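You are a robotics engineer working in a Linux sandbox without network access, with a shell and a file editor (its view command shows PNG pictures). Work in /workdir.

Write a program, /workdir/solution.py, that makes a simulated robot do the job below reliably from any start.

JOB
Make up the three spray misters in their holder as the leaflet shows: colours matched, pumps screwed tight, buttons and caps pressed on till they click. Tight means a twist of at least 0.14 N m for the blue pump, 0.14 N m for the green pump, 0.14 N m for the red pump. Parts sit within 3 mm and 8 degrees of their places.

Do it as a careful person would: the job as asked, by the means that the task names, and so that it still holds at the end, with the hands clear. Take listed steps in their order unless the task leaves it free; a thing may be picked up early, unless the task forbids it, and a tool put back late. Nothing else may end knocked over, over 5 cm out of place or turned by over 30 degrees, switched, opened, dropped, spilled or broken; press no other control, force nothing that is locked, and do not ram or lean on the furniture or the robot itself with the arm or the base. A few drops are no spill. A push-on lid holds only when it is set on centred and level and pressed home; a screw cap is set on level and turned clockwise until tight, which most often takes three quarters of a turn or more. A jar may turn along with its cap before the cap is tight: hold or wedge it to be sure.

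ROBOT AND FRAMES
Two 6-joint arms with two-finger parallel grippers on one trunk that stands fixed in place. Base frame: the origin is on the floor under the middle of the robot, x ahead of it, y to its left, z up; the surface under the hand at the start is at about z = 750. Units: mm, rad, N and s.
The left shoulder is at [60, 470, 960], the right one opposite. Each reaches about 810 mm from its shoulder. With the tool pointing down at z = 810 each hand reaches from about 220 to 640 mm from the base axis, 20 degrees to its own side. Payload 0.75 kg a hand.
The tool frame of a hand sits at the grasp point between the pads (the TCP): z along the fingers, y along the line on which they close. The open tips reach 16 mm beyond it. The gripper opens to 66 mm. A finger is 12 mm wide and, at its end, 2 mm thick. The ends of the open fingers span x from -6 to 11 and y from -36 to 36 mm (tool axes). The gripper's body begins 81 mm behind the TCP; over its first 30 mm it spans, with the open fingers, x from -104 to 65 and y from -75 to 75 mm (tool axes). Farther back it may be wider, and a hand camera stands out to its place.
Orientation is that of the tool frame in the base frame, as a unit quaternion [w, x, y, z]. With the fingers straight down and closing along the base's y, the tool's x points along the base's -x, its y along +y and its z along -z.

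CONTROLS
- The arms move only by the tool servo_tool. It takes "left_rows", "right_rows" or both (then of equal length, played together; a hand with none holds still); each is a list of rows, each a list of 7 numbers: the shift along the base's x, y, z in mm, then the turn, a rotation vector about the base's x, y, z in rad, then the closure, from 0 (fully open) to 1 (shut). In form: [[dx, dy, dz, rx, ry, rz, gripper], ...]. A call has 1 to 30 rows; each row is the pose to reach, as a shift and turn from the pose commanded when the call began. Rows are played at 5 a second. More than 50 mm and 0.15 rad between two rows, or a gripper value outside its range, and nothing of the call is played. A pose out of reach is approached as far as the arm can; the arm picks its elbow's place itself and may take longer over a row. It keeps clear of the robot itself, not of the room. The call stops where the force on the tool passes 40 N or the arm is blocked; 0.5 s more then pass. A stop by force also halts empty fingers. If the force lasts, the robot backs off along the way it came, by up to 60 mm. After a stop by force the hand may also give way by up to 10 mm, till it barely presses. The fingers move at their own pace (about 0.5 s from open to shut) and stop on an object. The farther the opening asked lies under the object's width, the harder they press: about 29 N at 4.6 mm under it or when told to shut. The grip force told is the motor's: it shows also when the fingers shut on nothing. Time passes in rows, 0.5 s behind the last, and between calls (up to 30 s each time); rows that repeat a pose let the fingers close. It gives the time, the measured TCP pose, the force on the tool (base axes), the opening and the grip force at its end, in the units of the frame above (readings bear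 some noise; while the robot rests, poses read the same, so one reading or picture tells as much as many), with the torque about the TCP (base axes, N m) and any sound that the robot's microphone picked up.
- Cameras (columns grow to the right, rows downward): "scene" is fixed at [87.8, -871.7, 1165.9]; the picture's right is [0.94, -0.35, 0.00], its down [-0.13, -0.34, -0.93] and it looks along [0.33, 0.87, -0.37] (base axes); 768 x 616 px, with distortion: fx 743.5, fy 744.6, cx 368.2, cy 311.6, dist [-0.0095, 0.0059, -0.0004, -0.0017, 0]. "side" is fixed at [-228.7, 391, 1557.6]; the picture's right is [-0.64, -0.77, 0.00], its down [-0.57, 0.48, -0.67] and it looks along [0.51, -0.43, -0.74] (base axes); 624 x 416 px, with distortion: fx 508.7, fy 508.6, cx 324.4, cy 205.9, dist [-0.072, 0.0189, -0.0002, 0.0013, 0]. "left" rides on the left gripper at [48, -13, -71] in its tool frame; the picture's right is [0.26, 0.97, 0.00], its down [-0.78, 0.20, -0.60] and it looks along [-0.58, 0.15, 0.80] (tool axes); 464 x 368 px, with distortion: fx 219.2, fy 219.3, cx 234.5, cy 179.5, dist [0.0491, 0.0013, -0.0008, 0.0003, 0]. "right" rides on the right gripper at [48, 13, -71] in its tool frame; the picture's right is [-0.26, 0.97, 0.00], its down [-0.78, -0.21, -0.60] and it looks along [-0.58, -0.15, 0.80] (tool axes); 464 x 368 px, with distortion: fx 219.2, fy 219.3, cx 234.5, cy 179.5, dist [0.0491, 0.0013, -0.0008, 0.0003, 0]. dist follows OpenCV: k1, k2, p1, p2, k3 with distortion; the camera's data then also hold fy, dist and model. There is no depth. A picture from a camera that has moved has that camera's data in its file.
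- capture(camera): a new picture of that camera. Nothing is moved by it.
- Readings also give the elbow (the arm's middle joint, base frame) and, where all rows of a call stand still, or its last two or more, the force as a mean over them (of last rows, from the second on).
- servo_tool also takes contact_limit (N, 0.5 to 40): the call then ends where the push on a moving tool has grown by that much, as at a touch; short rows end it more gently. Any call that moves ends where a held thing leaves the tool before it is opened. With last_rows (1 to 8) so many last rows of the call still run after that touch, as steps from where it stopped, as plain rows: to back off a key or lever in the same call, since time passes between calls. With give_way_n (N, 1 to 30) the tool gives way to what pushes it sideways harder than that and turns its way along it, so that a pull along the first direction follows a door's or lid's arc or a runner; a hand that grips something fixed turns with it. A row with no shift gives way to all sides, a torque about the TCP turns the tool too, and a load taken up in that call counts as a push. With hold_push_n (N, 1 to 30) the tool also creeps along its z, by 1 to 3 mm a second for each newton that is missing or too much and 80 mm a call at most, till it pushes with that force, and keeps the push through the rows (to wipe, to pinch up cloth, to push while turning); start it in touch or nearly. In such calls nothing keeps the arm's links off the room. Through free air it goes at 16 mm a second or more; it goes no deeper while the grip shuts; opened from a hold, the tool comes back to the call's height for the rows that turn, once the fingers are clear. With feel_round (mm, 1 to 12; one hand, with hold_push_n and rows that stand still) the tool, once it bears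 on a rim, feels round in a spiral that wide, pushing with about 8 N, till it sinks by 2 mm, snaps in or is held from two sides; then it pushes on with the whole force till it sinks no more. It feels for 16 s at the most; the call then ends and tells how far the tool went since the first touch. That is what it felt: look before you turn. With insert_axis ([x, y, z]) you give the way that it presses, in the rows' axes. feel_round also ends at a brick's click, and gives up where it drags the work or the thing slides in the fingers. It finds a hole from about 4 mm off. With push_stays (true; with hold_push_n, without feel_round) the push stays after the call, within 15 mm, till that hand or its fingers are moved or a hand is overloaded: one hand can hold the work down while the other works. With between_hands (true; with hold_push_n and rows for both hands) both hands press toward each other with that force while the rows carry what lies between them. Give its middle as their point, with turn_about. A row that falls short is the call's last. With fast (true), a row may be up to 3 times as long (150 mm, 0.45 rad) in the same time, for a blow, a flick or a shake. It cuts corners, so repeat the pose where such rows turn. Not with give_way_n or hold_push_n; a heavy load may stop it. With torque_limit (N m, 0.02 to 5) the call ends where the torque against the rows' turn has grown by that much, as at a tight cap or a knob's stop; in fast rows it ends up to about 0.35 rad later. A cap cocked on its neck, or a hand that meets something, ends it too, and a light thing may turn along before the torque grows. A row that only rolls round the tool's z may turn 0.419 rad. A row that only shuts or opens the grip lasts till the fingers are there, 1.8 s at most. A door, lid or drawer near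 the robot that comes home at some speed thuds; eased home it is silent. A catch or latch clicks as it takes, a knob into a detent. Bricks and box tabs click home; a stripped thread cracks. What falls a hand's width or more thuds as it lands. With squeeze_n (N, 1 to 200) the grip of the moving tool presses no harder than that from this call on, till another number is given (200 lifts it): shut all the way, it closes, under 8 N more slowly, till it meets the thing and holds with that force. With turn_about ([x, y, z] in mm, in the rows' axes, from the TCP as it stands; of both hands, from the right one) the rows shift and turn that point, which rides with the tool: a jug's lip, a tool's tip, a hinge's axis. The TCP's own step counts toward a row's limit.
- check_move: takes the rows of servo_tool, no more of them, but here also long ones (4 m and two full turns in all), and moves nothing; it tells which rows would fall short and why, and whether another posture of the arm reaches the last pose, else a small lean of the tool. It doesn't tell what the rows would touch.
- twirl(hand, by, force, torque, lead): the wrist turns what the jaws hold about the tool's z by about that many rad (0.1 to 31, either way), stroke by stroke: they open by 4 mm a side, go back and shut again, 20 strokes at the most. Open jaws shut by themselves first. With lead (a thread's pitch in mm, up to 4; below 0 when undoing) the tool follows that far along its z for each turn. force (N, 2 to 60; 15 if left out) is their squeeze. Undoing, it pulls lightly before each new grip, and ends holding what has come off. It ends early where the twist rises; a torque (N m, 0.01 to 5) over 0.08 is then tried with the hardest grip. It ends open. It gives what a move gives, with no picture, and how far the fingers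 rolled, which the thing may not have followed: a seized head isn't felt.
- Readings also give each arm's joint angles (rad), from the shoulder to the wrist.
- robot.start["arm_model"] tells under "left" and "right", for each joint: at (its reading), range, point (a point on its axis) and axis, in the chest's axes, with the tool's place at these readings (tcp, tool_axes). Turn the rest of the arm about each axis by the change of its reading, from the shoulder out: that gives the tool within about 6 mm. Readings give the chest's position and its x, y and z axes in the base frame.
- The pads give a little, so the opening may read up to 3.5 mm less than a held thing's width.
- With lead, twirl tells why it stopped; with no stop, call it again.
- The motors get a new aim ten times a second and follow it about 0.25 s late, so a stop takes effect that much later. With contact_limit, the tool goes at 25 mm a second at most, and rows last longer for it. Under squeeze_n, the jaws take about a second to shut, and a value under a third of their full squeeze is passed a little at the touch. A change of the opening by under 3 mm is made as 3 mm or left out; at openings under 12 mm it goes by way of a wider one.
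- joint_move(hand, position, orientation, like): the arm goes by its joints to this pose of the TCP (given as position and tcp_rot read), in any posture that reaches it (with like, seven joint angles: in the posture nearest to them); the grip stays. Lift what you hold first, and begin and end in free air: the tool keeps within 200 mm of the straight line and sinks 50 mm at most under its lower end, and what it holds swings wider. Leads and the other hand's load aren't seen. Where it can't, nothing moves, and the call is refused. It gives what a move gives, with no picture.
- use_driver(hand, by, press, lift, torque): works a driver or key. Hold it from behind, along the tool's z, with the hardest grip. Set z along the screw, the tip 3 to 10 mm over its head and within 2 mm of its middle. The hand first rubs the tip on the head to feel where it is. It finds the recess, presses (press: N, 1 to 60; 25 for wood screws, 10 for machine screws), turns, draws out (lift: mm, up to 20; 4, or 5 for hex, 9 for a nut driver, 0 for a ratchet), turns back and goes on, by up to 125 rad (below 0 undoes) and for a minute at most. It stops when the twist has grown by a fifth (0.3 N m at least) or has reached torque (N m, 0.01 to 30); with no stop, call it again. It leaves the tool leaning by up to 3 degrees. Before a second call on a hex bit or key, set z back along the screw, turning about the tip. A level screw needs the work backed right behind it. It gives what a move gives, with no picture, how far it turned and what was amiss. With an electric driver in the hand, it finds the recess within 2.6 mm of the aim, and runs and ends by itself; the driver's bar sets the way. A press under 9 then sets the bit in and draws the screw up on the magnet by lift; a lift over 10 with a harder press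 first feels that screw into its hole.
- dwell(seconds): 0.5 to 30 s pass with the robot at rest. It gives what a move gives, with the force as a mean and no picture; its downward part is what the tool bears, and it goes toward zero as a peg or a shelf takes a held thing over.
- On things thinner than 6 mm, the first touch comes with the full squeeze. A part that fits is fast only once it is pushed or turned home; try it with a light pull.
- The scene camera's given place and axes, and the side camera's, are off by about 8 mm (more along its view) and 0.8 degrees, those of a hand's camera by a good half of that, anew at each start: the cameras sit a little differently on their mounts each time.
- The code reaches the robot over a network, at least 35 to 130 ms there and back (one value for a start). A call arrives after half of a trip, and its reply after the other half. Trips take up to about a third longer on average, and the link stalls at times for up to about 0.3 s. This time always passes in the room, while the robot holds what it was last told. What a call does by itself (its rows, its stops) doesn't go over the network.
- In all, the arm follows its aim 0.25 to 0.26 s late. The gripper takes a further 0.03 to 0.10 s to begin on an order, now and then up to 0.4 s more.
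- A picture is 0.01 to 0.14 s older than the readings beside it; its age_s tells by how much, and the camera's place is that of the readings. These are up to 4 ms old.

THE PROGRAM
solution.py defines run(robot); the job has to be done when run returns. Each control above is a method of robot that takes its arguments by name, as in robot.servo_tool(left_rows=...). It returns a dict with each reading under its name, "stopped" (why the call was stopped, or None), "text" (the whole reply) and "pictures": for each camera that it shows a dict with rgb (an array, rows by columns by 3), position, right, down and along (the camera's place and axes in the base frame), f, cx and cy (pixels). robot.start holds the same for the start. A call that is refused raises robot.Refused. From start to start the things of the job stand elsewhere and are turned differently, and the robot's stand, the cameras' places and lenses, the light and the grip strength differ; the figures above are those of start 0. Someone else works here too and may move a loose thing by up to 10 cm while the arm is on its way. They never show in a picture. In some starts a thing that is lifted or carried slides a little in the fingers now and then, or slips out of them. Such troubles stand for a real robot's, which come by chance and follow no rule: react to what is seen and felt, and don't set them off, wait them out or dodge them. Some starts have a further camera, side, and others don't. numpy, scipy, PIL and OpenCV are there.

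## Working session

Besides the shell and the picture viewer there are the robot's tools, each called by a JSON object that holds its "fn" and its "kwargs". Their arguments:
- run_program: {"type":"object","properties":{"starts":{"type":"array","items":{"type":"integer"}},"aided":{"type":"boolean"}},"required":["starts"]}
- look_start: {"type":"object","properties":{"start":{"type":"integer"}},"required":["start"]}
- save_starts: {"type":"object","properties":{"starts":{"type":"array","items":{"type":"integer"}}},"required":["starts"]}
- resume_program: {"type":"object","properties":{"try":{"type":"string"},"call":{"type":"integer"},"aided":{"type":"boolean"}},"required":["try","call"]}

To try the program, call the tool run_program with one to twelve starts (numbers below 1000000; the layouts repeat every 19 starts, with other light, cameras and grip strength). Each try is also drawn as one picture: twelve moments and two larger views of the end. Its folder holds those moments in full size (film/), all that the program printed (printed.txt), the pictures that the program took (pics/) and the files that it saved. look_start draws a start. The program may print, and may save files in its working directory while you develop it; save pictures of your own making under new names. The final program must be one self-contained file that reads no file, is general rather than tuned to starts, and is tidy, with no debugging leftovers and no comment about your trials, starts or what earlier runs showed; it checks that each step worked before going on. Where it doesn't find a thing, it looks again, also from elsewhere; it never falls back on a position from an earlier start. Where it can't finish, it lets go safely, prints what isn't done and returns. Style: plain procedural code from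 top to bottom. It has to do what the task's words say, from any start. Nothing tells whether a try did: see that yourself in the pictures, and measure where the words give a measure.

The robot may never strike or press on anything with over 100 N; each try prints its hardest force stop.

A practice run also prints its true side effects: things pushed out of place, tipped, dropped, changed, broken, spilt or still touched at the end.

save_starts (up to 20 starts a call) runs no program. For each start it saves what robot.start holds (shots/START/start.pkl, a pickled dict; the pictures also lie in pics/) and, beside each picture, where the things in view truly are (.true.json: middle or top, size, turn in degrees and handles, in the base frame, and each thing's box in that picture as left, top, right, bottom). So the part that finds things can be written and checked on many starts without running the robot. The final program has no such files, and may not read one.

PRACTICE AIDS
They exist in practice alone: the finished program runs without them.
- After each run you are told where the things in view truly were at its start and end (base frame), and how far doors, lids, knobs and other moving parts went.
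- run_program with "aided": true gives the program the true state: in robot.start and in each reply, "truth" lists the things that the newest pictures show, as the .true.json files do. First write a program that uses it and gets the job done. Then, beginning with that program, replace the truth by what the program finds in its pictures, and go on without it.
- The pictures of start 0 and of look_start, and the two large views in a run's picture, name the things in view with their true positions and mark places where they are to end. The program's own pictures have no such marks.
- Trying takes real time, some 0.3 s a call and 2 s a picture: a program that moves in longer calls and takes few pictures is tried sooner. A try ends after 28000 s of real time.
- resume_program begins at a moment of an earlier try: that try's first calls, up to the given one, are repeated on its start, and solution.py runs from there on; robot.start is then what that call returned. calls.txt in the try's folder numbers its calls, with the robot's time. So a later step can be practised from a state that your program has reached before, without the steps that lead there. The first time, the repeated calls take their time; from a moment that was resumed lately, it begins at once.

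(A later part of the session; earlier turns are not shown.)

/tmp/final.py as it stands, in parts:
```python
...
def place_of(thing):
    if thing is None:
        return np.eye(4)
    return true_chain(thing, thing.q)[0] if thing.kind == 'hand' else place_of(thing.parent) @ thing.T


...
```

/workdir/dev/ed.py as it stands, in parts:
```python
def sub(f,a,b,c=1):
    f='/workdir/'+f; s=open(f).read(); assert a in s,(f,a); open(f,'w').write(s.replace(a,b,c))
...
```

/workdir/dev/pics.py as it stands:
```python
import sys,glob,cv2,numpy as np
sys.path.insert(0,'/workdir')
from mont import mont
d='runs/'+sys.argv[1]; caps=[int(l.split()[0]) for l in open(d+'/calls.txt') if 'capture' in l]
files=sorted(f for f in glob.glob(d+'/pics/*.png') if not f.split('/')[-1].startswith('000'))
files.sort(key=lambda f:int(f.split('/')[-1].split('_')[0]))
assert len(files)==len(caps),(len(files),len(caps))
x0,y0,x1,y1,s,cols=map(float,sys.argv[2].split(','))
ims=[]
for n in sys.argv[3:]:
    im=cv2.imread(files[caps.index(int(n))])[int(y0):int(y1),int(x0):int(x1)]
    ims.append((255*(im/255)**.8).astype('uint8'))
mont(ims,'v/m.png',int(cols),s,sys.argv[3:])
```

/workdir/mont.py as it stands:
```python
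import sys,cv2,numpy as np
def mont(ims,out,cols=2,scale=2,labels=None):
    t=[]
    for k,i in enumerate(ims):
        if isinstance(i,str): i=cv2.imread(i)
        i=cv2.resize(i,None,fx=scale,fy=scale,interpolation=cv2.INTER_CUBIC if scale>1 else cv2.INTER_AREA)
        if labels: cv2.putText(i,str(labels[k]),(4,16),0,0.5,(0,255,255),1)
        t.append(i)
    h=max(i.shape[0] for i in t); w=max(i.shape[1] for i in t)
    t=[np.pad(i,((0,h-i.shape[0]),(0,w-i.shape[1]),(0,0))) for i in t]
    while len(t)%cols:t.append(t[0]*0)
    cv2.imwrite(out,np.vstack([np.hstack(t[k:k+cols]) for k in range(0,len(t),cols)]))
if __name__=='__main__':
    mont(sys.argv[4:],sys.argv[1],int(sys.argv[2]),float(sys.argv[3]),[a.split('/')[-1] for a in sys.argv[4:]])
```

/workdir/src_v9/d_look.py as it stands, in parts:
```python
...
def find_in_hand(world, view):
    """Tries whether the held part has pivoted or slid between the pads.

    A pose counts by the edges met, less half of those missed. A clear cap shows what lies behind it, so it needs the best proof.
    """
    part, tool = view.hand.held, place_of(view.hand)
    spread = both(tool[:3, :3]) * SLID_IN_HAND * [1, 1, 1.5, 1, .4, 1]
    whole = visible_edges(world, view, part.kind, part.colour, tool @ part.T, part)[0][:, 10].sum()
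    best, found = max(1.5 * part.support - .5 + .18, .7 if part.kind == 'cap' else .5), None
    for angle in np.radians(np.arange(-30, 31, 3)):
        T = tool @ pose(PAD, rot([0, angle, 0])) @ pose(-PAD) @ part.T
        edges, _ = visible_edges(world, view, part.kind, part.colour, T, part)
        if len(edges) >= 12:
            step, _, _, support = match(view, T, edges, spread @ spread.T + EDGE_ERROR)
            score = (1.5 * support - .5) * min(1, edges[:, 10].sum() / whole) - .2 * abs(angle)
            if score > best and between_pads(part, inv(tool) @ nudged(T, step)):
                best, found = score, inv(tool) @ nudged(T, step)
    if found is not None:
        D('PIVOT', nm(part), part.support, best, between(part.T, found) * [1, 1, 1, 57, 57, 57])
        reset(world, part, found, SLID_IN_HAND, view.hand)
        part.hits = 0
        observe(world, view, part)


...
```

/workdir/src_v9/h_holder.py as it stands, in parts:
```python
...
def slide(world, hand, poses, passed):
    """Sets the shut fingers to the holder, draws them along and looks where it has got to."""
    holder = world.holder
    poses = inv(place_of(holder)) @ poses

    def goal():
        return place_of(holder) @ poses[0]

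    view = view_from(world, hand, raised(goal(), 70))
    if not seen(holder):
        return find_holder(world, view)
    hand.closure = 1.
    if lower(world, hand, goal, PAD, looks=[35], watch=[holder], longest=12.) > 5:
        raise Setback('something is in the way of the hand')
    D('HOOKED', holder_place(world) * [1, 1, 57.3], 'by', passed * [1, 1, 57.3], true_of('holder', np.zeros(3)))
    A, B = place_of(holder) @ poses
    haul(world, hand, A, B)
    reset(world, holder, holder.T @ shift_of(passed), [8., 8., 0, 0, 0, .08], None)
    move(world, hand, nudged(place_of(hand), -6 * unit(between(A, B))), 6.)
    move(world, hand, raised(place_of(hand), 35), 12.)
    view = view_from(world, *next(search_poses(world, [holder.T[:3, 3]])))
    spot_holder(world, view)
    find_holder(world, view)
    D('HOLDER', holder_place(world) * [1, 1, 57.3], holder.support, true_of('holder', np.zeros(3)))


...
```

```bash
cd /workdir; sed -n 1441,1456p runs/042_start127/log.txt | cut -c1-220; echo; grep -n -B14 "SETBACK" runs/042_start126/log.txt runs/042_start131/log.txt | cut -c14-220; python dev/pics.py 042_start127 0,0,464,368,1.4,2 1560 1566
```

```text
[1559] DRAG right [173.  -32.  116.9 -51.5] 0 [50.1]
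[1562] look r [ 402.5 -120.6  852.5] hol:0.87 rinR:0.52 botR:0.79 pumR:0.92 cap:0.42 
[1563]    step [  4.    9.2 -67.3] drop 12.0 went 13.1 behind 0.0 F [0.5 0.6 1.1]
[1564]    step [  1.9   1.6 -54.2] drop 12.0 went 16.1 behind 0.0 F [-3.6 -3.6  2.7]
[1565]    step [  4.9   0.2 -38.1] drop 11.4 went 11.0 behind 0.0 F [-3.5 -2.2  1.8]
[1566] look r [ 398.1 -111.8  812.4] hol:0.14 
[1566] SETBACK holder it has been moved
[1568] ROOM 32
[1568] DRAG right [173.  -32.  116.9 -51.5] 0 [50.2]
[1570] look r [ 400.3 -119.9  849.9] hol:0.88 rinR:0.50 botR:0.85 pumR:0.96 cap:0.31 
[1571]    step [  5.1   7.  -64.6] drop 12.0 went 13.8 behind 0.0 F [-0.9 -0.7  2.4]
[1572]    step [  3.4   0.6 -50.8] drop 12.0 went 11.6 behind 0.0 F [-1.2 -0.5  1.9]
[1573]    step [  0.5   0.1 -39.2] drop 11.8 went 11.1 behind 0.0 F [ 0.9 -0.1  2.5]
[1574] look r [ 399.7 -110.   813.4] hol:0.18 
[1574] SETBACK holder it has been moved
[1576] ROOM 33

t126/log.txt-1340-[1474] SOUND ['heard: snap']
t126/log.txt-1341-[1474]    step [-1.4  0.3  1. ] drop 2.0 went 1.0 behind 2.0 F [ 1.3  3.4 11.9]
t126/log.txt-1342-[1474] PRESSED -2.0 [ 1.3  3.4 11.9]
t126/log.txt-1343-[1479] look r [ 295.6 -159.5  944. ] cap:0.74 pumB:0.43 botB:0.71 rinB:0.74 hol:0.95 
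t126/log.txt-1344-[1479] SEATED cap 1.8 -1.4 ([327.0, -65.0, 902.0], -64.0, 0, [887.0, 917.0])
t126/log.txt-1345-[1479] CHECKPOINT return
t126/log.txt-1346-[1479] ROOM 12
t126/log.txt-1347-[1479] DRAG right [-173.   32. -113.   32.] 0 [240.9]
t126/log.txt-1348-[1481] look r [ 242.2 -215.1  860.6] rinB:0.62 botB:0.94 pumB:0.95 cap:0.70 hol:0.93 
t126/log.txt-1349-[1482]    step [ -2.1  -1.6 -75.2] drop 12.0 went 11.0 behind 0.0 F [1.1 1.5 3.1]
t126/log.txt-1350-[1483]    step [ -0.4   0.8 -64.2] drop 12.0 went 13.7 behind 0.0 F [-0.7 -0.9  2.6]
t126/log.txt-1351-[1484]    step [  1.7   1.  -50.5] drop 12.0 went 11.2 behind 0.0 F [0.6 1.5 3. ]
t126/log.txt-1352-[1485]    step [ -1.7   1.1 -39.3] drop 11.8 went 11.3 behind 0.0 F [1.2 2.1 2.8]
t126/log.txt-1353-[1486] look r [ 243.4 -216.7  813.3] hol:0.23 
t126/log.txt:1354:[1486] SETBACK holder it has been moved

t131/log.txt-1256-[1372]    haul 48.2 [47.1 10.4  7.6  0.5 -0.2  0.2] [-9.4 -4.8  2.8] [22.4 -7.3 -1.4]
t131/log.txt-1257-[1373]    haul 52.4 [50.5 14.   6.9 -0.5 -0.1 -0. ] [-16.6 -14.2  10.4] [28.7 -7.7 -2.3]
t131/log.txt-1258-[1374]    haul 54.1 [52.1 14.8  6.6 -0.4  0.4  0.8] [-17.7 -15.   14.1] [32.4 -9.  -2.9]
t131/log.txt-1259-[1375]    haul 56.9 [54.5 16.6  5.9  0.   0.1 -0. ] [-17.8 -11.7  13.4] [ 35.3 -11.7  -2.9]
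t131/log.txt-1260-[1380] look r [348.1 -28.5 963.3] cap:0.74 pumG:0.71 hol:0.78 botG:0.75 
t131/log.txt-1261-[1380] HOLDER [356.3 -11.9 -89.5] 0.7772277227722773 ([353.0, -5.0, 767.0], -90.0, 0, [750.0, 784.0])
t131/log.txt-1262-[1380] ROOM 30
t131/log.txt-1263-[1380] DRAG right [173.  -32.  116.9 -51.5] 0 [55.]
t131/log.txt-1264-[1382] look r [ 326.  -183.9  861.9] rinR:0.47 botR:0.88 pumR:1.00 hol:0.87 cap:0.36 
t131/log.txt-1265-[1383]    step [ -3.1  -0.6 -76.7] drop 12.0 went 11.3 behind 0.0 F [0.  0.8 1.6]
t131/log.txt-1266-[1384]    step [  0.6   0.2 -65.4] drop 12.0 went 12.0 behind 0.0 F [0.4 0.1 1.9]
t131/log.txt-1267-[1385]    step [  0.2   0.4 -53.4] drop 12.0 went 11.5 behind 0.0 F [ 1.  -0.5  2.7]
t131/log.txt-1268-[1386]    step [  0.9   0.1 -41.9] drop 12.0 went 11.8 behind 0.0 F [1.1 1.4 2.4]
t131/log.txt-1269-[1387] look r [ 323.9 -186.1  815.3] hol:0.25 
t131/log.txt:1270:[1387] SETBACK holder it has been movedTraceback (most recent call last):
  File "/workdir/dev/pics.py", line 11, in <module>
    im=cv2.imread(files[caps.index(int(n))])[int(y0):int(y1),int(x0):int(x1)]
                        ~~~~~~~~~~^^^^^^^^
ValueError: 1560 is not in list
```

```bash
cd /workdir; python dev/pics.py 042_start127 0,0,464,368,1.4,2 1562 1566
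```

```text
(no output)
```

View /workdir/v/m.png

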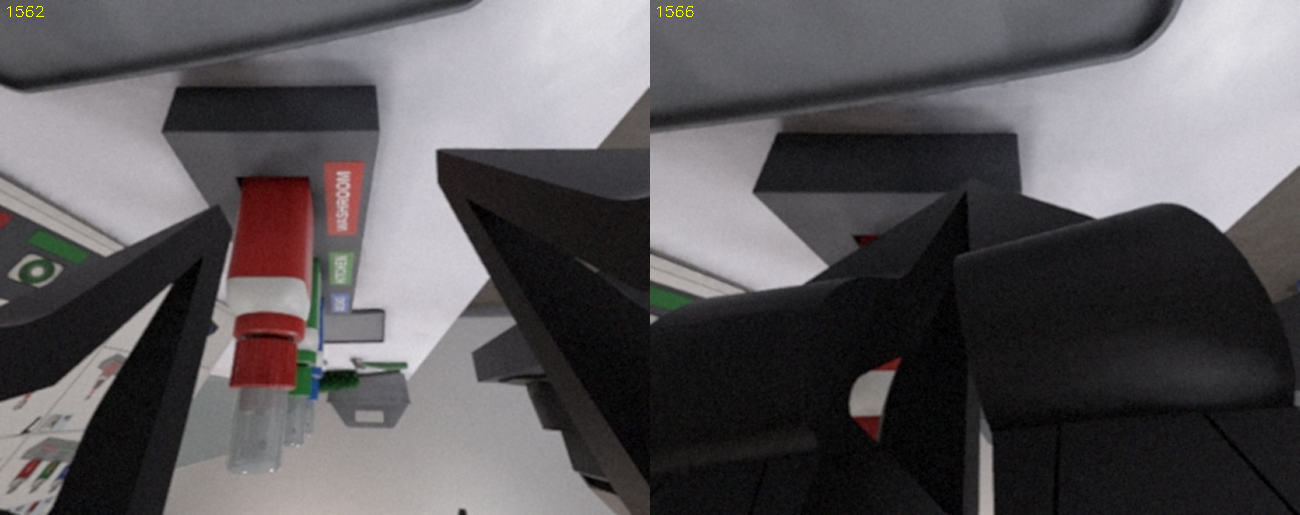

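```bash
cd /workdir; grep -h "SETBACK" runs/0[34]*/log.txt | sed 's/^\[[0-9]*\] SETBACK //; s/^\(red\|green\|blue\) //' | cut -c1-70 | sort | uniq -c | sort -rn | head -30; echo; grep -n "TRUTH" runs/03[0-9]*/log.txt runs/042*/log.txt | grep -i holder | cut -c1-200 | head -20
```

```text
     10 holder it has been moved
      8 holder it found no way there; nothing moved
      6 cap it is not to be found
      5 holder stopped in row 2 (right hand): the arm was blocked; the command
      5 button it does not go onto its seat
      4 ring it is not where it was
      4 pump it is not where it was
      4 cap it is not where it was
      3 holder it does not go back to its place
      3 bottle it does not go onto its seat
      2 cap the arm has fallen short
      2 cap it does not go onto its seat
      2 button the arm has fallen short
      1 survey no ring is to be seen
      1 pump it does not go onto its seat
      1 holder stopped in row 2 (right hand): the arm was blocked (hand on som
      1 holder stopped in row 1 (right hand): the arm was blocked; the command
      1 button it is not where it was
      1 button it is not to be found
      1 button it has left the fingers
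      1 bottle the arm has fallen short
      1 bottle its seat is out of reach with this grip
      1 bottle it is not where it was
      1 bottle it has left the fingers
```

```bash
cd /workdir; cat dev/heldstats.py; grep -n "PIVOT" runs/03*/log.txt | cut -c1-170 | grep -v "cap " | head -70
```

```text
import re,glob,numpy as np,collections
np.set_printoptions(precision=1,suppress=True,linewidth=200)
E=collections.defaultdict(list)
for f in sorted(glob.glob('runs/03[0-8]_start*/log.txt')):
    kind=None;ep=None
    for l in open(f):
        m=re.match(r'\[(\d+)\] plan (\w{3})',l)
        if m: kind=m[2];ep=[];E[kind].append((f[5:17],m[1],ep))
        m=re.match(r'\[(\d+)\] look .*held p=\[(.*?)\] ax=\[(.*?)\]',l)
        if m and ep is not None:
            s=re.search(kind+r'\w?:([\d.]+)',l)
            ep.append([int(m[1]),float(s[1]) if s else -1,*map(float,m[2].split()),*map(float,m[3].split())])
for k,eps in E.items():
    eps=[(f,n,np.array(e)) for f,n,e in eps if len(e)>1 and not(f.endswith('108') and k=='cap')]
    A=np.vstack([e for _,_,e in eps])
    print(k,len(eps),'pctl 0,1,50,99,100'); print(np.percentile(A[:,1:],[0,1,50,99,100],axis=0))
    big=[(f,n,e[-1,2:]-e[0,2:],e[:,1].min()) for f,n,e in eps if np.abs(e[:,2:]-e[0,2:]).max(0)[[0,2]].max()>3 or np.abs(e[:,5]-e[0,5]).max()>6]
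    for b in big: print('   ',*b)
runs/030_start57/log.txt:26:[46] PIVOT botR 0.6628242074927954 0.8105507517607611 [-0.8 -0.8  2.3  1.1 -0.6  0.4]
runs/030_start64/log.txt:991:[1125] PIVOT but 0.6666666666666666 0.770612097952136 [ 0.5  0.   1.1  0.1 11.8 -0.2]
runs/030_start66/log.txt:219:[243] PIVOT botB 0.5823863636363635 0.7962680519983503 [-0.6 -0.4  0.6  0.4 -0.8  0.9]
runs/030_start66/log.txt:954:[1059] PIVOT but 0.6923076923076923 0.770612097952136 [-0.2 -0.2  2.7 -0.1 11.6  0.1]
runs/030_start72/log.txt:367:[394] PIVOT rinG 0.3125 0.6559181469282042 [ 1.3  0.  -1.   0.1 15.7 -0.2]
runs/030_start75/log.txt:280:[319] PIVOT botR 0.6772334293948126 0.8778565547473999 [-0.6  0.6  1.9 -0.7 -0.7 -0.9]
runs/030_start75/log.txt:747:[796] PIVOT pumB 0.5625 0.619528024488034 [-0.4  0.   0.1  0.2 -1.9 -0.3]
runs/037_start85/log.txt:603:[629] PIVOT pumB 0.6428571428571429 0.6504846204046394 [ 0.8  0.1 -0.6 -0.   5.   0. ]
runs/037_start85/log.txt:654:[674] PIVOT pumB 0.5806451612903226 0.6685840734641022 [ 1.   0.  -0.8 -0.1  9.5  0.5]
runs/037_start91/log.txt:859:[948] PIVOT pumB 0.4230769230769231 0.7850351748752129 [ 1.2 -0.3 -0.4  1.5 13.7 -2.3]
runs/037_start92/log.txt:1027:[1163] PIVOT but 0.6666666666666666 0.7587587937188032 [ 1.2  0.3 -2.8  0.3 -1.8  0.1]
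runs/038_start100/log.txt:187:[224] PIVOT botB 0.6916426512968299 0.8151764394736246 [-0.4 -0.1 -0.2  0.3 -0.5 -1.9]
runs/038_start101/log.txt:132:[169] PIVOT botR 0.6703470031545742 0.7337133550488599 [ 1.4 -0.1 -3.3 -0.3  3.2 -0.6]
runs/038_start104/log.txt:138:[173] PIVOT botG 0.6871345029239766 0.8952297788739989 [-0.8 -0.2  4.3  0.4 -0.1 -0.4]
runs/038_start111/log.txt:523:[561] PIVOT rinB 0.38 0.8171681469282043 [ 1.9 -0.2 -0.3  1.5 16.5 -2.8]
runs/038_start113/log.txt:170:[197] PIVOT botB 0.594059405940594 0.571564799594116 [-0.3 -0.4  0.8  0.3 -0.2  0.5]
runs/038_start113/log.txt:512:[547] PIVOT pumB 0.6785714285714286 0.739528024488034 [-0.  -0.   0.2 -0.1  0.7  0.3]
```

```bash
cd /workdir; for x in "030_start64 991" "030_start66 954" "042_start117 1199" "042_start126 1047" "037_start92 1027"; do set -- $x; echo "== $1"; sed -n "$(($2-5)),$(($2+32))p" runs/$1/log.txt | grep -v " step " | cut -c1-190; done
```

```text
== 030_start64
[1125] PIVOT but 0.6666666666666666 0.770612097952136 [ 0.5  0.   1.1  0.1 11.8 -0.2]
[1125] look r [348.4 -22.3 928. ] but:0.87 botB:0.66 rinB:0.88 hol:0.89 gap 13.7 held p=[-0.3  0.2  9. ] ax=[-11.2   0.2]
[1125]    bias but [ 1.2  0.  -1.4] 1 0
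[1125] GATE but 8.3 miss [ 0.7 -0.6 -8.4] bias [ 1.2  0.  -1.4]
[1126] look r [348.4 -22.3 928.1] but:0.80 pumB:0.62 botB:0.66 rinB:0.92 hol:0.88 gap 13.7 held p=[-0.2  0.2  8.9] ax=[-10.7   0.3]
[1126]    bias but [ 1.1  0.  -1.2] 1 0
[1132] LOWERED but 1.0 [2.9 5.  0.9] [0. 0.] 1.1 0.2
[1135] SOUND ['heard: snap']
[1135] PRESSED -1.4 [4.2 6.7 5.5]
[1139] look r [347.4 -23.7 946.4] but:0.85 pumB:0.76 botB:0.62 rinB:0.96 hol:0.93 
[1139] SEATED but 0.4 -0.1 ([343.0, -12.0, 905.0], -44.0, 0, [898.0, 913.0])
[1139] CHECKPOINT button1
[1139] plan but 1 right [3.5 0. ]
[1141] look r [ 428.8 -446.   824.6] but:1.00 cap:0.65 cap:0.58 but:0.91 cap:0.73 
[1145] look r [ 431.8 -447.6  797.1] but:1.00 cap:0.54 cap:0.44 but:0.91 cap:0.54 
[1150] look r [ 431.7 -447.1  780.7] but:0.91 cap:0.66 cap:0.75 but:0.62 
== 030_start66
[1053] LOWERED but 6.7 [ 3.2  6.3 10.1] [0. 0.] 0.8 0.5
[1058] look r [253.7  -2.3 939.8] but:0.77 pumG:0.76 botG:0.57 rinG:0.83 hol:0.74 gap 13.0 held p=[4.1 0.1 8.9] ax=[ 0.4 -0.1]
[1058]    bias but [-1.8  0.5  0.5] 1 0
[1059] PIVOT but 0.6923076923076923 0.770612097952136 [-0.2 -0.2  2.7 -0.1 11.6  0.1]
[1059] look r [253.7  -2.2 939.9] but:0.86 pumG:0.79 botG:0.57 rinG:0.86 hol:0.76 gap 13.0 held p=[ 1.2 -0.1 12.2] ax=[-11.1  -0.2]
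[1059]    bias but [ 0.2  0.3 -2.6] 1 0
[1063] look r [253.1  -2.6 934.4] but:0.86 pumG:0.79 botG:0.57 rinG:0.86 hol:0.75 gap 13.0 held p=[ 1.2 -0.1 12.2] ax=[-11.4  -0.2]
[1063]    bias but [-0.3  0.8 -3.1] 2 0
[1068] GATE but 8.2 miss [ 0.2 -0.3 -8.1] bias [-0.3  0.8 -3.1]
[1069] look r [253.1  -2.4 930.9] but:0.93 pumG:0.85 botG:0.64 rinG:0.86 hol:0.75 gap 13.0 held p=[ 1.2 -0.1 12.1] ax=[-11.3  -0.2]
[1069]    bias but [-0.1  0.8 -2.6] 2 0
[1076] LOWERED but -0.4 [2.2 3.8 1.8] [0.9 0. ] 1.4 0.8
[1081] SOUND ['heard: snap']
[1081] PRESSED -3.4 [ 1.9  3.4 10.1]
[1085] look r [252.4  -3.4 947.6] but:1.00 pumG:0.75 botG:0.36 rinG:0.86 hol:0.85 
[1085] SEATED but 1.0 0.5 ([248.0, -5.0, 905.0], -50.0, 0, [898.0, 913.0])
== 042_start117
[1335] gap 13.5
[1336] look r [ 502.4 -373.4  772.9] but:1.00 cap:0.74 cap:0.75 but:0.65 gap 13.5 held p=[ 2.2 -0.1  8. ] ax=[-0.4 -0.1]
[1338] PIVOT but 0.6666666666666666 0.708278024488034 [ 0.8  0.2 -1.6  0.2  3.4 -0.1]
[1338] look r [ 499.9 -374.3  795.2] but:0.71 cap:0.75 cap:0.67 but:0.74 gap 13.5 held p=[2.2 0.2 6.4] ax=[-3.9  0. ]
[1340] look r [ 364.1 -127.9  947.8] but:0.93 pumG:0.76 botG:0.78 rinG:0.88 hol:0.92 gap 13.5 held p=[2.5 0.2 6.3] ax=[-2.7 -0.2]
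[1340]    bias but [-0.3  0.1  0. ] 4 0
[1343] look r [ 360.7 -126.2  933.8] but:0.93 pumG:0.69 botG:0.75 rinG:0.81 hol:0.87 gap 13.5 held p=[2.7 0.2 6.2] ax=[-2.2 -0.2]
[1343]    bias but [-0.6 -0.3  0.2] 2 0
[1347] look r [ 363.3 -125.4  928.3] but:0.86 pumG:0.69 botG:0.62 rinG:0.81 hol:0.89 gap 13.5 held p=[2.7 0.2 6.2] ax=[-1.9 -0.2]
[1347]    bias but [-1.2 -0.2  0.7] 2 0
[1350] GATE but 5.8 miss [-0.2 -0.  -5.8] bias [-1.2 -0.2  0.7]
[1351] look r [ 363.  -125.4  922.8] but:1.00 botG:0.78 rinG:0.69 hol:0.91 gap 13.5 held p=[2.8 0.2 6.2] ax=[-1.8 -0.3]
[1351]    bias but [-0.6 -0.7  1.1] 2 0
[1356] LOWERED but 1.3 [1.5 1.5 3.5] [0. 0.] 1.5 0.2
[1357] SOUND ['heard: snap']
[1357] PRESSED 0.1 [0.7 0.2 6.8]
[1361] look r [ 361.8 -126.3  949.7] but:0.94 pumG:0.75 botG:0.78 rinG:0.92 hol:0.92 
[1361] SEATED but 0.8 1.0 ([358.0, -120.0, 905.0], -59.0, 0, [898.0, 913.0])
[1361] CHECKPOINT button2
[1361] plan but 2 right [4.6 0. ]
[1363] look r [ 498.7 -436.9  821. ] but:1.00 cap:0.76 cap:0.63 
== 042_start126
[1175] look r [ 436.3 -314.7  773.2] but:0.93 cap:0.82 cap:0.48 but:0.88 gap 13.4 held p=[2.5 0.2 7.4] ax=[-1.2  0.2]
[1177] look r [ 433.1 -315.5  797.5] but:0.93 cap:0.60 cap:0.63 but:0.82 gap 13.4 held p=[2.5 0.2 7.4] ax=[-1.3  0.3]
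[1179] look r [324.8 -62.8 944. ] but:0.93 pumG:0.53 botG:0.71 rinG:0.73 hol:0.93 gap 13.0 held p=[2.5 0.2 7.3] ax=[-1.4  0.3]
[1179]    bias but [-0.5  0.1 -0.6] 1 0
[1181] PIVOT but 0.6428571428571429 0.8719131918332108 [ 0.1  0.   0.4  0.3  6.1 -0.3]
[1181] look r [326.9 -62.6 938.8] but:0.79 pumG:0.69 botG:0.61 rinG:0.78 hol:0.96 gap 13.0 held p=[1.4 0.3 7.6] ax=[-6.8  0.7]
[1181]    bias but [-0.3 -0.4 -1. ] 1 0
[1183] look r [326.1 -65.  920.9] but:1.00 botG:0.82 rinG:0.58 hol:0.95 gap 13.0 held p=[1.6 0.2 7.5] ax=[-6.2  0.6]
[1183]    bias but [-0.5  0.1 -1. ] 2 0
[1183] GATE but 2.6 miss [ 1.9  0.4 -2.6] bias [-0.5  0.1 -1. ]
[1184] look r [326.1 -65.  920.9] but:0.93 botG:0.75 rinG:0.59 hol:0.95 gap 13.0 held p=[1.6 0.2 7.5] ax=[-6.   0.5]
[1184]    bias but [-0.5  0.1 -1. ] 2 0
[1191] LOWERED but 0.2 [3.8 5.3 7.1] [0. 0.] 4.8 1.0
[1192] SOUND ['heard: snap']
[1192] PRESSED -0.8 [2.7 4.3 6. ]
[1196] look r [325.9 -65.8 946. ] but:1.00 pumG:0.61 botG:0.79 rinG:0.70 hol:0.98 
[1196] SEATED but 1.0 1.1 ([327.0, -65.0, 905.0], -82.0, 0, [898.0, 913.0])
[1196] CHECKPOINT button2
[1196] plan but 2 right [14.4  0. ]
[1198] look r [ 430.4 -376.2  824.6] but:1.00 cap:0.62 cap:0.68 
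[1202] look r [ 429.3 -375.8  798.8] but:1.00 cap:0.84 cap:0.72 
== 037_start92
[1156] look r [ 344.3 -452.9  773.7] but:0.93 cap:0.71 cap:0.84 gap 13.1 held p=[ 3.4 -0.1  8.1] ax=[-0.5  0. ]
[1158] look r [ 344.6 -452.6  800.2] but:0.86 cap:0.73 cap:0.58 gap 13.1 held p=[ 3.5 -0.1  8. ] ax=[-0.5 -0.1]
[1160] look r [ 262.6 -150.4  950.7] but:1.00 pumR:0.80 botR:0.90 rinR:1.00 hol:0.82 gap 13.0 held p=[ 3.5 -0.1  7.9] ax=[-0.5 -0.1]
[1163] PIVOT but 0.6666666666666666 0.7587587937188032 [ 1.2  0.3 -2.8  0.3 -1.8  0.1]
[1163] look r [ 266.6 -149.6  938. ] but:0.83 pumR:0.79 botR:0.93 rinR:0.96 hol:0.84 gap 13.0 held p=[5.1 0.3 5. ] ax=[0.1 0.2]
[1167] look r [ 265.1 -148.7  927.3] but:1.00 pumR:0.58 botR:0.90 rinR:0.92 hol:0.84 gap 13.1 held p=[5.  0.4 5.2] ax=[-0.5  0.3]
[1171] GATE but 8.2 miss [-1.8  0.2 -8.2]
[1172] look r [ 268.2 -146.7  923.8] pumR:0.62 botR:0.90 rinR:0.96 hol:0.87 gap 13.0 held p=[5.  0.4 5.2] ax=[-0.5  0.3]
[1173] LOWERED but 8.2 [1.8 1.7 9.9] [0. 0.] 1.6 2.9
[1178] look r [ 266.6 -144.3  937.9] pumR:0.77 botR:0.90 rinR:0.96 hol:0.83 gap 13.0 held p=[5.  0.4 5.2] ax=[-0.5  0.3]
[1181] look r [ 266.7 -148.   933.9] pumR:0.78 botR:0.93 rinR:0.96 hol:0.85 gap 13.0 held p=[5.  0.4 5.2] ax=[-0.5  0.3]
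[1187] look r [ 267.3 -148.1  927.1] pumR:0.77 botR:0.93 rinR:0.96 hol:0.87 gap 13.0 held p=[5.  0.4 5.2] ax=[-0.5  0.3]
[1191] GATE but 7.8 miss [-0.2 -0.7 -7.8]
[1192] look r [ 266.1 -147.9  923.6] pumR:0.75 botR:0.93 rinR:0.85 hol:0.85 gap 13.0 held p=[5.  0.4 5.2] ax=[-0.5  0.3]
```

```bash
cd /workdir; sed -n "928,1000p" runs/042_start118/log.txt | grep -v " step " | cut -c1-200
```

```text
[1041] look r [ 386.5 -374.8  781.6] but:0.79 cap:0.77 cap:0.59 
[1047] gap 13.6
[1048] look r [ 384.4 -374.8  774.7] but:0.93 cap:0.72 cap:0.52 gap 13.6 held p=[ 1.4 -0.   7.7] ax=[-0.7 -0. ]
[1050] PIVOT but 0.6 0.739753607668978 [ -6.2  -0.    0.6  -0.3 -25.3  -0.6]
[1050] look r [ 381.9 -375.5  800.8] but:0.78 cap:0.71 cap:0.59 gap 13.6 held p=[-2.5  0.9 15.2] ax=[25.3  2.9]
[1052] look r [380.4 -55.3 950.2] but:0.56 pumG:0.79 hol:0.98 gap 13.6 held p=[ 2.6  0.7 17.5] ax=[26.4  3.9]
[1054] look r [378.5 -57.  938.7] but:0.43 pumG:0.67 rinG:0.68 hol:0.98 gap 13.6 held p=[ 2.6  0.7 17.5] ax=[26.4  3.9]
[1058] look r [379.8 -57.4 935.2] but:0.50 pumG:0.72 rinG:0.74 hol:0.99 gap 13.6 held p=[ 2.6  0.7 17.5] ax=[26.4  3.9]
[1059] GATE but 6.8 miss [-0.1 -0.4 -6.8]
[1060] PIVOT but 0.5 0.5623893823094013 [ 3.  -0.3 -5.8 -0.1  5.3  0. ]
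[1060] look r [379.3 -57.1 931.3] but:0.44 pumG:0.71 rinG:0.72 hol:0.99 gap 13.6 held p=[ 4.6  0.4 11.3] ax=[21.6  3.8]
[1073] LOWERED but 2.4 [ 6.9  6.6 10.5] [0. 0.] 0.7 1.3
[1090] PRESSED -8.2 [ 5.4  3.3 23.1]
[1100] PIVOT but 0.26666666666666666 0.5483515538997987 [ 0.4 -0.2 -1.8 -0.1 -4.1  0.6]
[1100] look r [373.4 -61.2 943.4] but:0.50 hol:0.90 gap 12.8 held p=[5.8 0.2 9.8] ax=[25.3  3.9]
[1105] PIVOT but 0.5 0.526696171416238 [ 3.8  0.2  8.6  0.3 20.3  0.2]
[1105] look r [378.  -57.4 934.1] but:0.53 pumG:0.80 hol:0.96 gap 12.8 held p=[ 5.3  0.6 17.2] ax=[5.8 4.3]
[1107] look r [381.2 -57.4 933.4] but:0.50 pumG:0.75 rinG:0.75 hol:0.97 gap 12.8 held p=[ 5.3  0.6 17.2] ax=[5.8 4.3]
[1108] LOWERED but 8.4 [-8.1 -8.  -1.8] [0. 0.] 4.1 3.6
[1114] look r [382.5 -57.4 946. ] but:0.47 pumG:0.94 rinG:0.70 hol:0.95 gap 12.8 held p=[ 5.3  0.6 17.2] ax=[5.8 4.3]
[1117] look r [385.  -58.1 934. ] but:0.21 pumG:1.00 rinG:1.00 hol:0.95 gap 12.8 held p=[ 5.3  0.6 17.2] ax=[5.8 4.3]
```

```bash
cd /workdir; cat > /tmp/e1.py <<'EOF'
import sys; sys.path.insert(0,'dev')
from ed import *
sub('src/d_look.py', """    A pose counts by the edges met, less half of those missed. A clear cap shows what lies behind it, so it needs the best proof.
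    \"\"\"
    part, tool = view.hand.held, place_of(view.hand)
""", """    A pose counts by the edges met, less half of those missed. A grey button and a clear cap have faint outlines
    that fit in many ways, so they need the best proof and are only tried unturned.
    \"\"\"
    part, tool = view.hand.held, place_of(view.hand)
    faint = part.kind in ('button', 'cap')
""")
sub('src/d_look.py', ".7 if part.kind == 'cap' else .5), None\n    for angle in np.radians(np.arange(-30, 31, 3)):", ".7 if faint else .5), None\n    for angle in [0.] if faint else np.radians(np.arange(-30, 31, 3)):")
sub('src/h_holder.py', "looks=[35], watch=[holder], longest=12.)", "looks=[35], longest=12.)")
EOF
python /tmp/e1.py; diff -r src src_v9; n=$(grep -n "SETBACK" runs/042_start116/log.txt | head -1 | cut -d: -f1); awk -v n=$n 'NR>n-175 && NR<n+60' runs/042_start116/log.txt | grep -v " step " | cut -c1-180
```

```text
diff -r src/d_look.py src_v9/d_look.py
131,132c131
<     A pose counts by the edges met, less half of those missed. A grey button and a clear cap have faint outlines
<     that fit in many ways, so they need the best proof and are only tried unturned.
---
>     A pose counts by the edges met, less half of those missed. A clear cap shows what lies behind it, so it needs the best proof.
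135d133
<     faint = part.kind in ('button', 'cap')
138,139c136,137
<     best, found = max(1.5 * part.support - .5 + .18, .7 if faint else .5), None
<     for angle in [0.] if faint else np.radians(np.arange(-30, 31, 3)):
---
>     best, found = max(1.5 * part.support - .5 + .18, .7 if part.kind == 'cap' else .5), None
>     for angle in np.radians(np.arange(-30, 31, 3)):
diff -r src/h_holder.py src_v9/h_holder.py
198c198
<     if lower(world, hand, goal, PAD, looks=[35], longest=12.) > 5:
---
>     if lower(world, hand, goal, PAD, looks=[35], watch=[holder], longest=12.) > 5:
[1079] LOWERED pumB 13.6 [3.8 2.5 9.9] [0. 0.] -0.2 3.6
[1086] look r [ 466.3 -128.7  920.4] pumB:0.77 botB:0.66 rinB:0.97 hol:0.88 gap 28.3 held p=[0.9 0.  9.9] ax=[ 0.2 -0. ]
[1086]    bias pumB [ 0.7  0.  -0.3] 0 0
[1088] look r [ 466.4 -128.7  918.6] pumB:0.81 botB:0.66 rinB:0.97 hol:0.87 gap 28.3 held p=[0.9 0.  9.9] ax=[ 0.2 -0. ]
[1088]    bias pumB [ 0.7  0.  -0.2] 1 0
[1094] look r [ 464.9 -130.5  907. ] pumB:0.74 botB:0.94 rinB:1.00 hol:0.93 gap 28.3 held p=[1.  0.  9.9] ax=[ 0.2 -0. ]
[1094]    bias pumB [-0.2 -0.5 -0.8] 1 0
[1098] GATE pumB 17.3 miss [ -0.   -0.3 -17.3] bias [-0.2 -0.5 -0.8]
[1099] look r [ 465.4 -129.7  905.1] pumB:0.78 botB:0.91 rinB:0.97 hol:0.94 gap 28.3 held p=[1.  0.  9.9] ax=[ 0.2 -0. ]
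[1099]    bias pumB [ 0.7 -0.1 -0.6] 1 0
[1106] LOWERED pumB 13.9 [-2.8 -1.5  9.1] [0.9 0. ] 0.3 0.9
[1112] look r [ 466.2 -129.4  918.4] pumB:0.77 botB:0.91 rinB:0.95 hol:0.89 gap 28.3 held p=[1.  0.  9.8] ax=[ 0.2 -0. ]
[1112]    bias pumB [-0.1 -0.6 -0.3] 1 0
[1113] look r [ 466.2 -129.4  918.4] pumB:0.81 botB:0.91 rinB:0.95 hol:0.88 gap 28.3 held p=[1.  0.  9.8] ax=[ 0.2 -0. ]
[1113]    bias pumB [-0.1 -0.6 -0.3] 1 0
[1119] look r [ 463.6 -131.7  908.4] pumB:0.78 botB:0.91 rinB:1.00 hol:0.93 gap 28.3 held p=[1.  0.  9.9] ax=[ 0.2 -0. ]
[1119]    bias pumB [ 0.6 -0.3 -0.4] 1 0
[1123] GATE pumB 17.7 miss [  0.4   0.  -17.7] bias [ 0.6 -0.3 -0.4]
[1124] look r [ 463.9 -131.5  905.5] pumB:0.78 botB:0.94 rinB:1.00 hol:0.92 gap 28.3 held p=[1.  0.  9.9] ax=[ 0.2 -0. ]
[1124]    bias pumB [-0.4 -0.5 -0.3] 1 0
[1133] LOWERED pumB 13.8 [-1.4 -0.8 10.6] [-0.9  0. ] 0.0 1.6
[1142] look r [ 464.  -130.4  921.4] pumB:0.71 botB:0.66 rinB:0.95 hol:0.89 gap 28.3 held p=[0.9 0.  9.8] ax=[ 0.3 -0. ]
[1142]    bias pumB [-0.3 -0.5 -0.3] 0 0
[1144] look r [ 463.5 -130.   918.3] pumB:0.74 botB:0.66 rinB:0.95 hol:0.97 gap 28.3 held p=[0.9 0.  9.8] ax=[ 0.3 -0. ]
[1144]    bias pumB [ 0.3 -0.5 -0.4] 0 0
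[1151] look r [ 463.9 -130.1  909.1] pumB:0.76 botB:0.69 rinB:1.00 hol:0.97 gap 28.3 held p=[1.  0.  9.8] ax=[ 0.3 -0. ]
[1151]    bias pumB [-0.2 -0.2 -0.7] 1 0
[1154] GATE pumB 18.1 miss [  0.   -0.2 -18.1] bias [-0.2 -0.2 -0.7]
[1155] look r [ 464.3 -129.8  905.9] pumB:0.81 botB:0.66 rinB:1.00 hol:0.97 gap 28.3 held p=[0.9 0.  9.8] ax=[ 0.3 -0. ]
[1155]    bias pumB [ 0.3 -0.2  0.1] 1 0
[1161] LOWERED pumB 13.1 [ 3.5  2.9 12.7] [0.  0.8] 0.9 1.4
[1168] look r [ 463.6 -129.8  920.7] pumB:0.80 botB:0.66 rinB:0.95 hol:0.93 gap 28.3 held p=[0.9 0.  9.7] ax=[ 0.3 -0. ]
[1168]    bias pumB [ 0.5 -0.3  0. ] 1 0
[1172] look r [ 465.8 -130.7  917.8] pumB:0.77 botB:0.91 rinB:0.95 hol:0.94 gap 28.3 held p=[0.9 0.  9.7] ax=[ 0.3 -0. ]
[1172]    bias pumB [-0.7 -0.6  0.1] 2 0
[1178] look r [ 465.5 -131.8  907.4] pumB:0.80 botB:0.91 rinB:0.97 hol:0.93 gap 28.3 held p=[1.  0.  9.8] ax=[ 0.3 -0. ]
[1178]    bias pumB [ 0.4 -0.3 -0.3] 1 0
[1181] GATE pumB 16.4 miss [  0.3  -0.1 -16.4] bias [ 0.4 -0.3 -0.3]
[1182] look r [ 465.2 -131.3  904.1] pumB:0.78 botB:0.94 rinB:1.00 hol:0.92 gap 28.3 held p=[0.9 0.  9.8] ax=[ 0.3 -0. ]
[1182]    bias pumB [-0.2 -0.6 -0.6] 1 0
[1185] LOWERED pumB 14.5 [3.  1.3 9.7] [ 0.  -0.8] 2.5 1.3
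[1191] look r [ 465.9 -130.1  918.4] pumB:0.81 botB:0.91 rinB:0.95 hol:0.89 gap 28.3 held p=[0.9 0.  9.8] ax=[ 0.3 -0. ]
[1191]    bias pumB [-0.4 -0.3 -0.3] 1 0
[1192] look r [ 465.9 -130.1  918.4] pumB:0.81 botB:0.91 rinB:0.95 hol:0.88 gap 28.3 held p=[0.9 0.  9.8] ax=[ 0.3 -0. ]
[1192]    bias pumB [-0.3 -0.3 -0.4] 1 0
[1198] look r [ 466.3 -130.   908.6] pumB:0.80 botB:0.94 rinB:0.95 hol:0.92 gap 28.3 held p=[1.  0.  9.8] ax=[ 0.3 -0. ]
[1198]    bias pumB [-0.  -0.5 -0.2] 1 0
[1203] GATE pumB 15.8 miss [  0.1   0.1 -15.8] bias [-0.  -0.5 -0.2]
[1204] look r [ 466.4 -129.7  903.8] pumB:0.78 botB:0.94 rinB:0.97 hol:0.92 gap 28.3 held p=[1.  0.  9.9] ax=[ 0.3 -0. ]
[1204]    bias pumB [ 0.3 -0.3 -1. ] 2 0
[1211] LOWERED pumB 11.5 [ 5.7  2.7 14.6] [1.7 0. ] 2.8 2.2
[1219] look r [ 465.2 -129.7  921.4] pumB:0.81 botB:0.90 rinB:0.95 hol:0.90 gap 28.3 held p=[ 1.5 -0.   9.8] ax=[ 0.2 -0. ]
[1219]    bias pumB [-2.1  0.8 -0.4] 7 0
[1221] look r [ 464.3 -130.3  916.2] pumB:0.71 botB:0.91 rinB:0.95 hol:0.95 gap 28.3 held p=[ 1.7 -0.   9.7] ax=[ 0.1 -0. ]
[1221]    bias pumB [-1.9  1.  -0.5] 7 0
[1229] look r [ 465.9 -130.1  909.5] pumB:0.73 botB:0.91 rinB:0.97 hol:0.93 gap 28.3 held p=[ 1.8 -0.1  9.6] ax=[ 0. -0.]
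[1229]    bias pumB [-2.8  0.4 -1.1] 8 0
[1232] GATE pumB 16.4 miss [ -1.   -0.3 -16.4] bias [-2.8  0.4 -1.1]
[1233] look r [ 465.8 -129.7  904.1] pumB:0.77 botB:0.94 rinB:0.97 hol:0.94 gap 28.3 held p=[ 1.9 -0.1  9.5] ax=[-0.1 -0. ]
[1233]    bias pumB [-1.9  0.3 -1.4] 8 0
[1235] LOWERED pumB 15.1 [ 4.9  3.7 10.5] [-1.7  0. ] 2.8 1.0
[1242] look r [ 463.6 -130.6  922.4] pumB:0.76 botB:0.66 rinB:0.95 hol:0.91 gap 28.3 held p=[ 1.9 -0.1  9.4] ax=[-0.1 -0. ]
[1242]    bias pumB [-2.7 -0.2 -0.1] 8 0
[1244] look r [ 434.8 -301.9  824.8] pumB:0.79 but:1.00 but:0.94 gap 28.3 held p=[ 1.9 -0.1  9.6] ax=[-0.2 -0. ]
[1260] look r [ 437.3 -300.5  805.3] pumB:0.90 but:1.00 but:0.91 
[1260] SETBACK blue pump it does not go onto its seat
[1262] plan pumB 2 right [354.4   0. ]
[1264] look r [ 438.3 -301.1  821.9] pumB:0.97 but:1.00 but:0.97 
[1268] look r [ 436.8 -298.9  799.2] pumB:0.93 but:1.00 but:0.91 
[1273] look r [ 436.8 -300.6  779.7] pumB:0.96 but:0.97 but:0.91 
[1277] gap 28.3
[1278] look r [ 436.2 -299.9  773.9] pumB:0.94 but:0.94 but:0.83 gap 28.3 held p=[-1.   0.1  9.4] ax=[-0.3 -0.1]
[1280] look r [ 435.4 -300.4  800. ] pumB:0.94 but:1.00 but:0.97 gap 28.3 held p=[-1.   0.1  9.4] ax=[-0.3 -0.1]
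[1282] look r [ 467.6 -132.3  921.4] pumB:0.81 botB:0.91 rinB:0.95 hol:0.93 gap 28.3 held p=[-1.   0.1  9.3] ax=[-0.2 -0.1]
[1282]    bias pumB [-1.3  0.4  0.1] 1 0
[1284] look r [ 465.8 -131.5  914.1] pumB:0.82 botB:0.94 rinB:0.95 hol:0.94 gap 28.3 held p=[-1.   0.2  9.3] ax=[-0.2 -0.1]
[1284]    bias pumB [-1.3  0.1 -0.2] 1 0
[1287] look r [ 463.6 -131.1  908.9] pumB:0.73 botB:0.91 rinB:0.95 hol:0.92 gap 28.3 held p=[-1.   0.1  9.3] ax=[-0.2 -0.1]
[1287]    bias pumB [-1.1  0.5 -0.4] 1 0
[1291] GATE pumB 17.2 miss [  0.5  -0.4 -17.2] bias [-1.1  0.5 -0.4]
[1292] look r [ 463.3 -131.6  904.6] pumB:0.71 botB:0.94 rinB:1.00 hol:0.92 gap 28.3 held p=[-0.9  0.1  9.3] ax=[-0.2 -0.1]
[1292]    bias pumB [-0.8 -0.4 -0.7] 1 0
[1293] LOWERED pumB 16.7 [-0.1  0.2  8.2] [0. 0.] 2.1 0.6
[1298] look r [ 463.7 -130.4  916.7] pumB:0.88 botB:0.91 rinB:0.95 hol:0.94 gap 28.3 held p=[-0.9  0.1  9.5] ax=[-0.3 -0.1]
[1298]    bias pumB [-1.3  0.4 -0.8] 0 0
[1299] look r [ 463.6 -130.4  916.6] pumB:0.92 botB:0.91 rinB:0.95 hol:0.94 gap 28.3 held p=[-0.9  0.2  9.6] ax=[-0.3 -0.1]
[1299]    bias pumB [-1.2  0.3 -1. ] 0 0
[1305] look r [ 463.8 -131.8  908.9] pumB:0.81 botB:0.94 rinB:0.95 hol:0.93 gap 28.3 held p=[-0.8  0.2  9.6] ax=[-0.4 -0.1]
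[1305]    bias pumB [-1.4 -0.1 -0.7] 0 0
[1308] GATE pumB 17.0 miss [  1.   -0.6 -17. ] bias [-1.4 -0.1 -0.7]
[1309] look r [ 462.6 -131.9  904.6] pumB:0.76 botB:0.94 rinB:0.97 hol:0.94 gap 28.3 held p=[-0.8  0.2  9.6] ax=[-0.4 -0.1]
[1309]    bias pumB [-1.6 -0.1 -1. ] 0 0
```

```bash
cd /workdir; head -8 runs/042_start124/log.txt | cut -c1-420; cat runs/042_start124/printed.txt | head
```

```text
[11] FOUND hol[298,-129]6/0 pumR[344,-500]4/0 pumG[342,-572]4/0 pumB[345,-427]4/0 tub[401,-437]2/0 tub[400,-499]2/0 but[296,-427]1/0 but[290,-491]2/0 but[293,-550]2/0 cap[248,-509]1/0 cap[249,-447]1/0 cap[247,-571]2/0
[22] SETBACK survey no ring is to be seen
[35] FOUND hol[298,-129]12/0 pumR[343,-500]8/0 pumG[341,-573]8/0 pumB[344,-428]8/0 tub[401,-437]6/0 tub[399,-500]4/0 but[296,-428]3/0 but[294,-488]6/0 but[292,-551]6/0 cap[247,-509]3/0 cap[249,-447]3/0 cap[246,-572]6/0
[46] FOUND hol[299,-130]16/0 pumR[344,-501]8/0 pumG[342,-574]8/0 pumB[345,-429]8/0 tub[401,-438]6/0 tub[400,-501]4/0 but[296,-429]3/0 but[294,-490]6/0 but[293,-552]6/0 cap[248,-510]3/0 cap[250,-448]3/0 cap[247,-573]6/0 rinG[260,110]2/0 botG[363,257]3/0 botB[362,103]2/0 botR[362,180]3/0
[46] CHECKPOINT survey
[46] CHECKPOINT bottle0
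[46] plan botR 2 left [-43.8   0. ]
[48] look l [363.1 180.3 920.5] botR:0.96 botG:0.75 botB:0.93 
survey: no ring is to be seen
The three misters are made up.
calls 1327 real 3553
```

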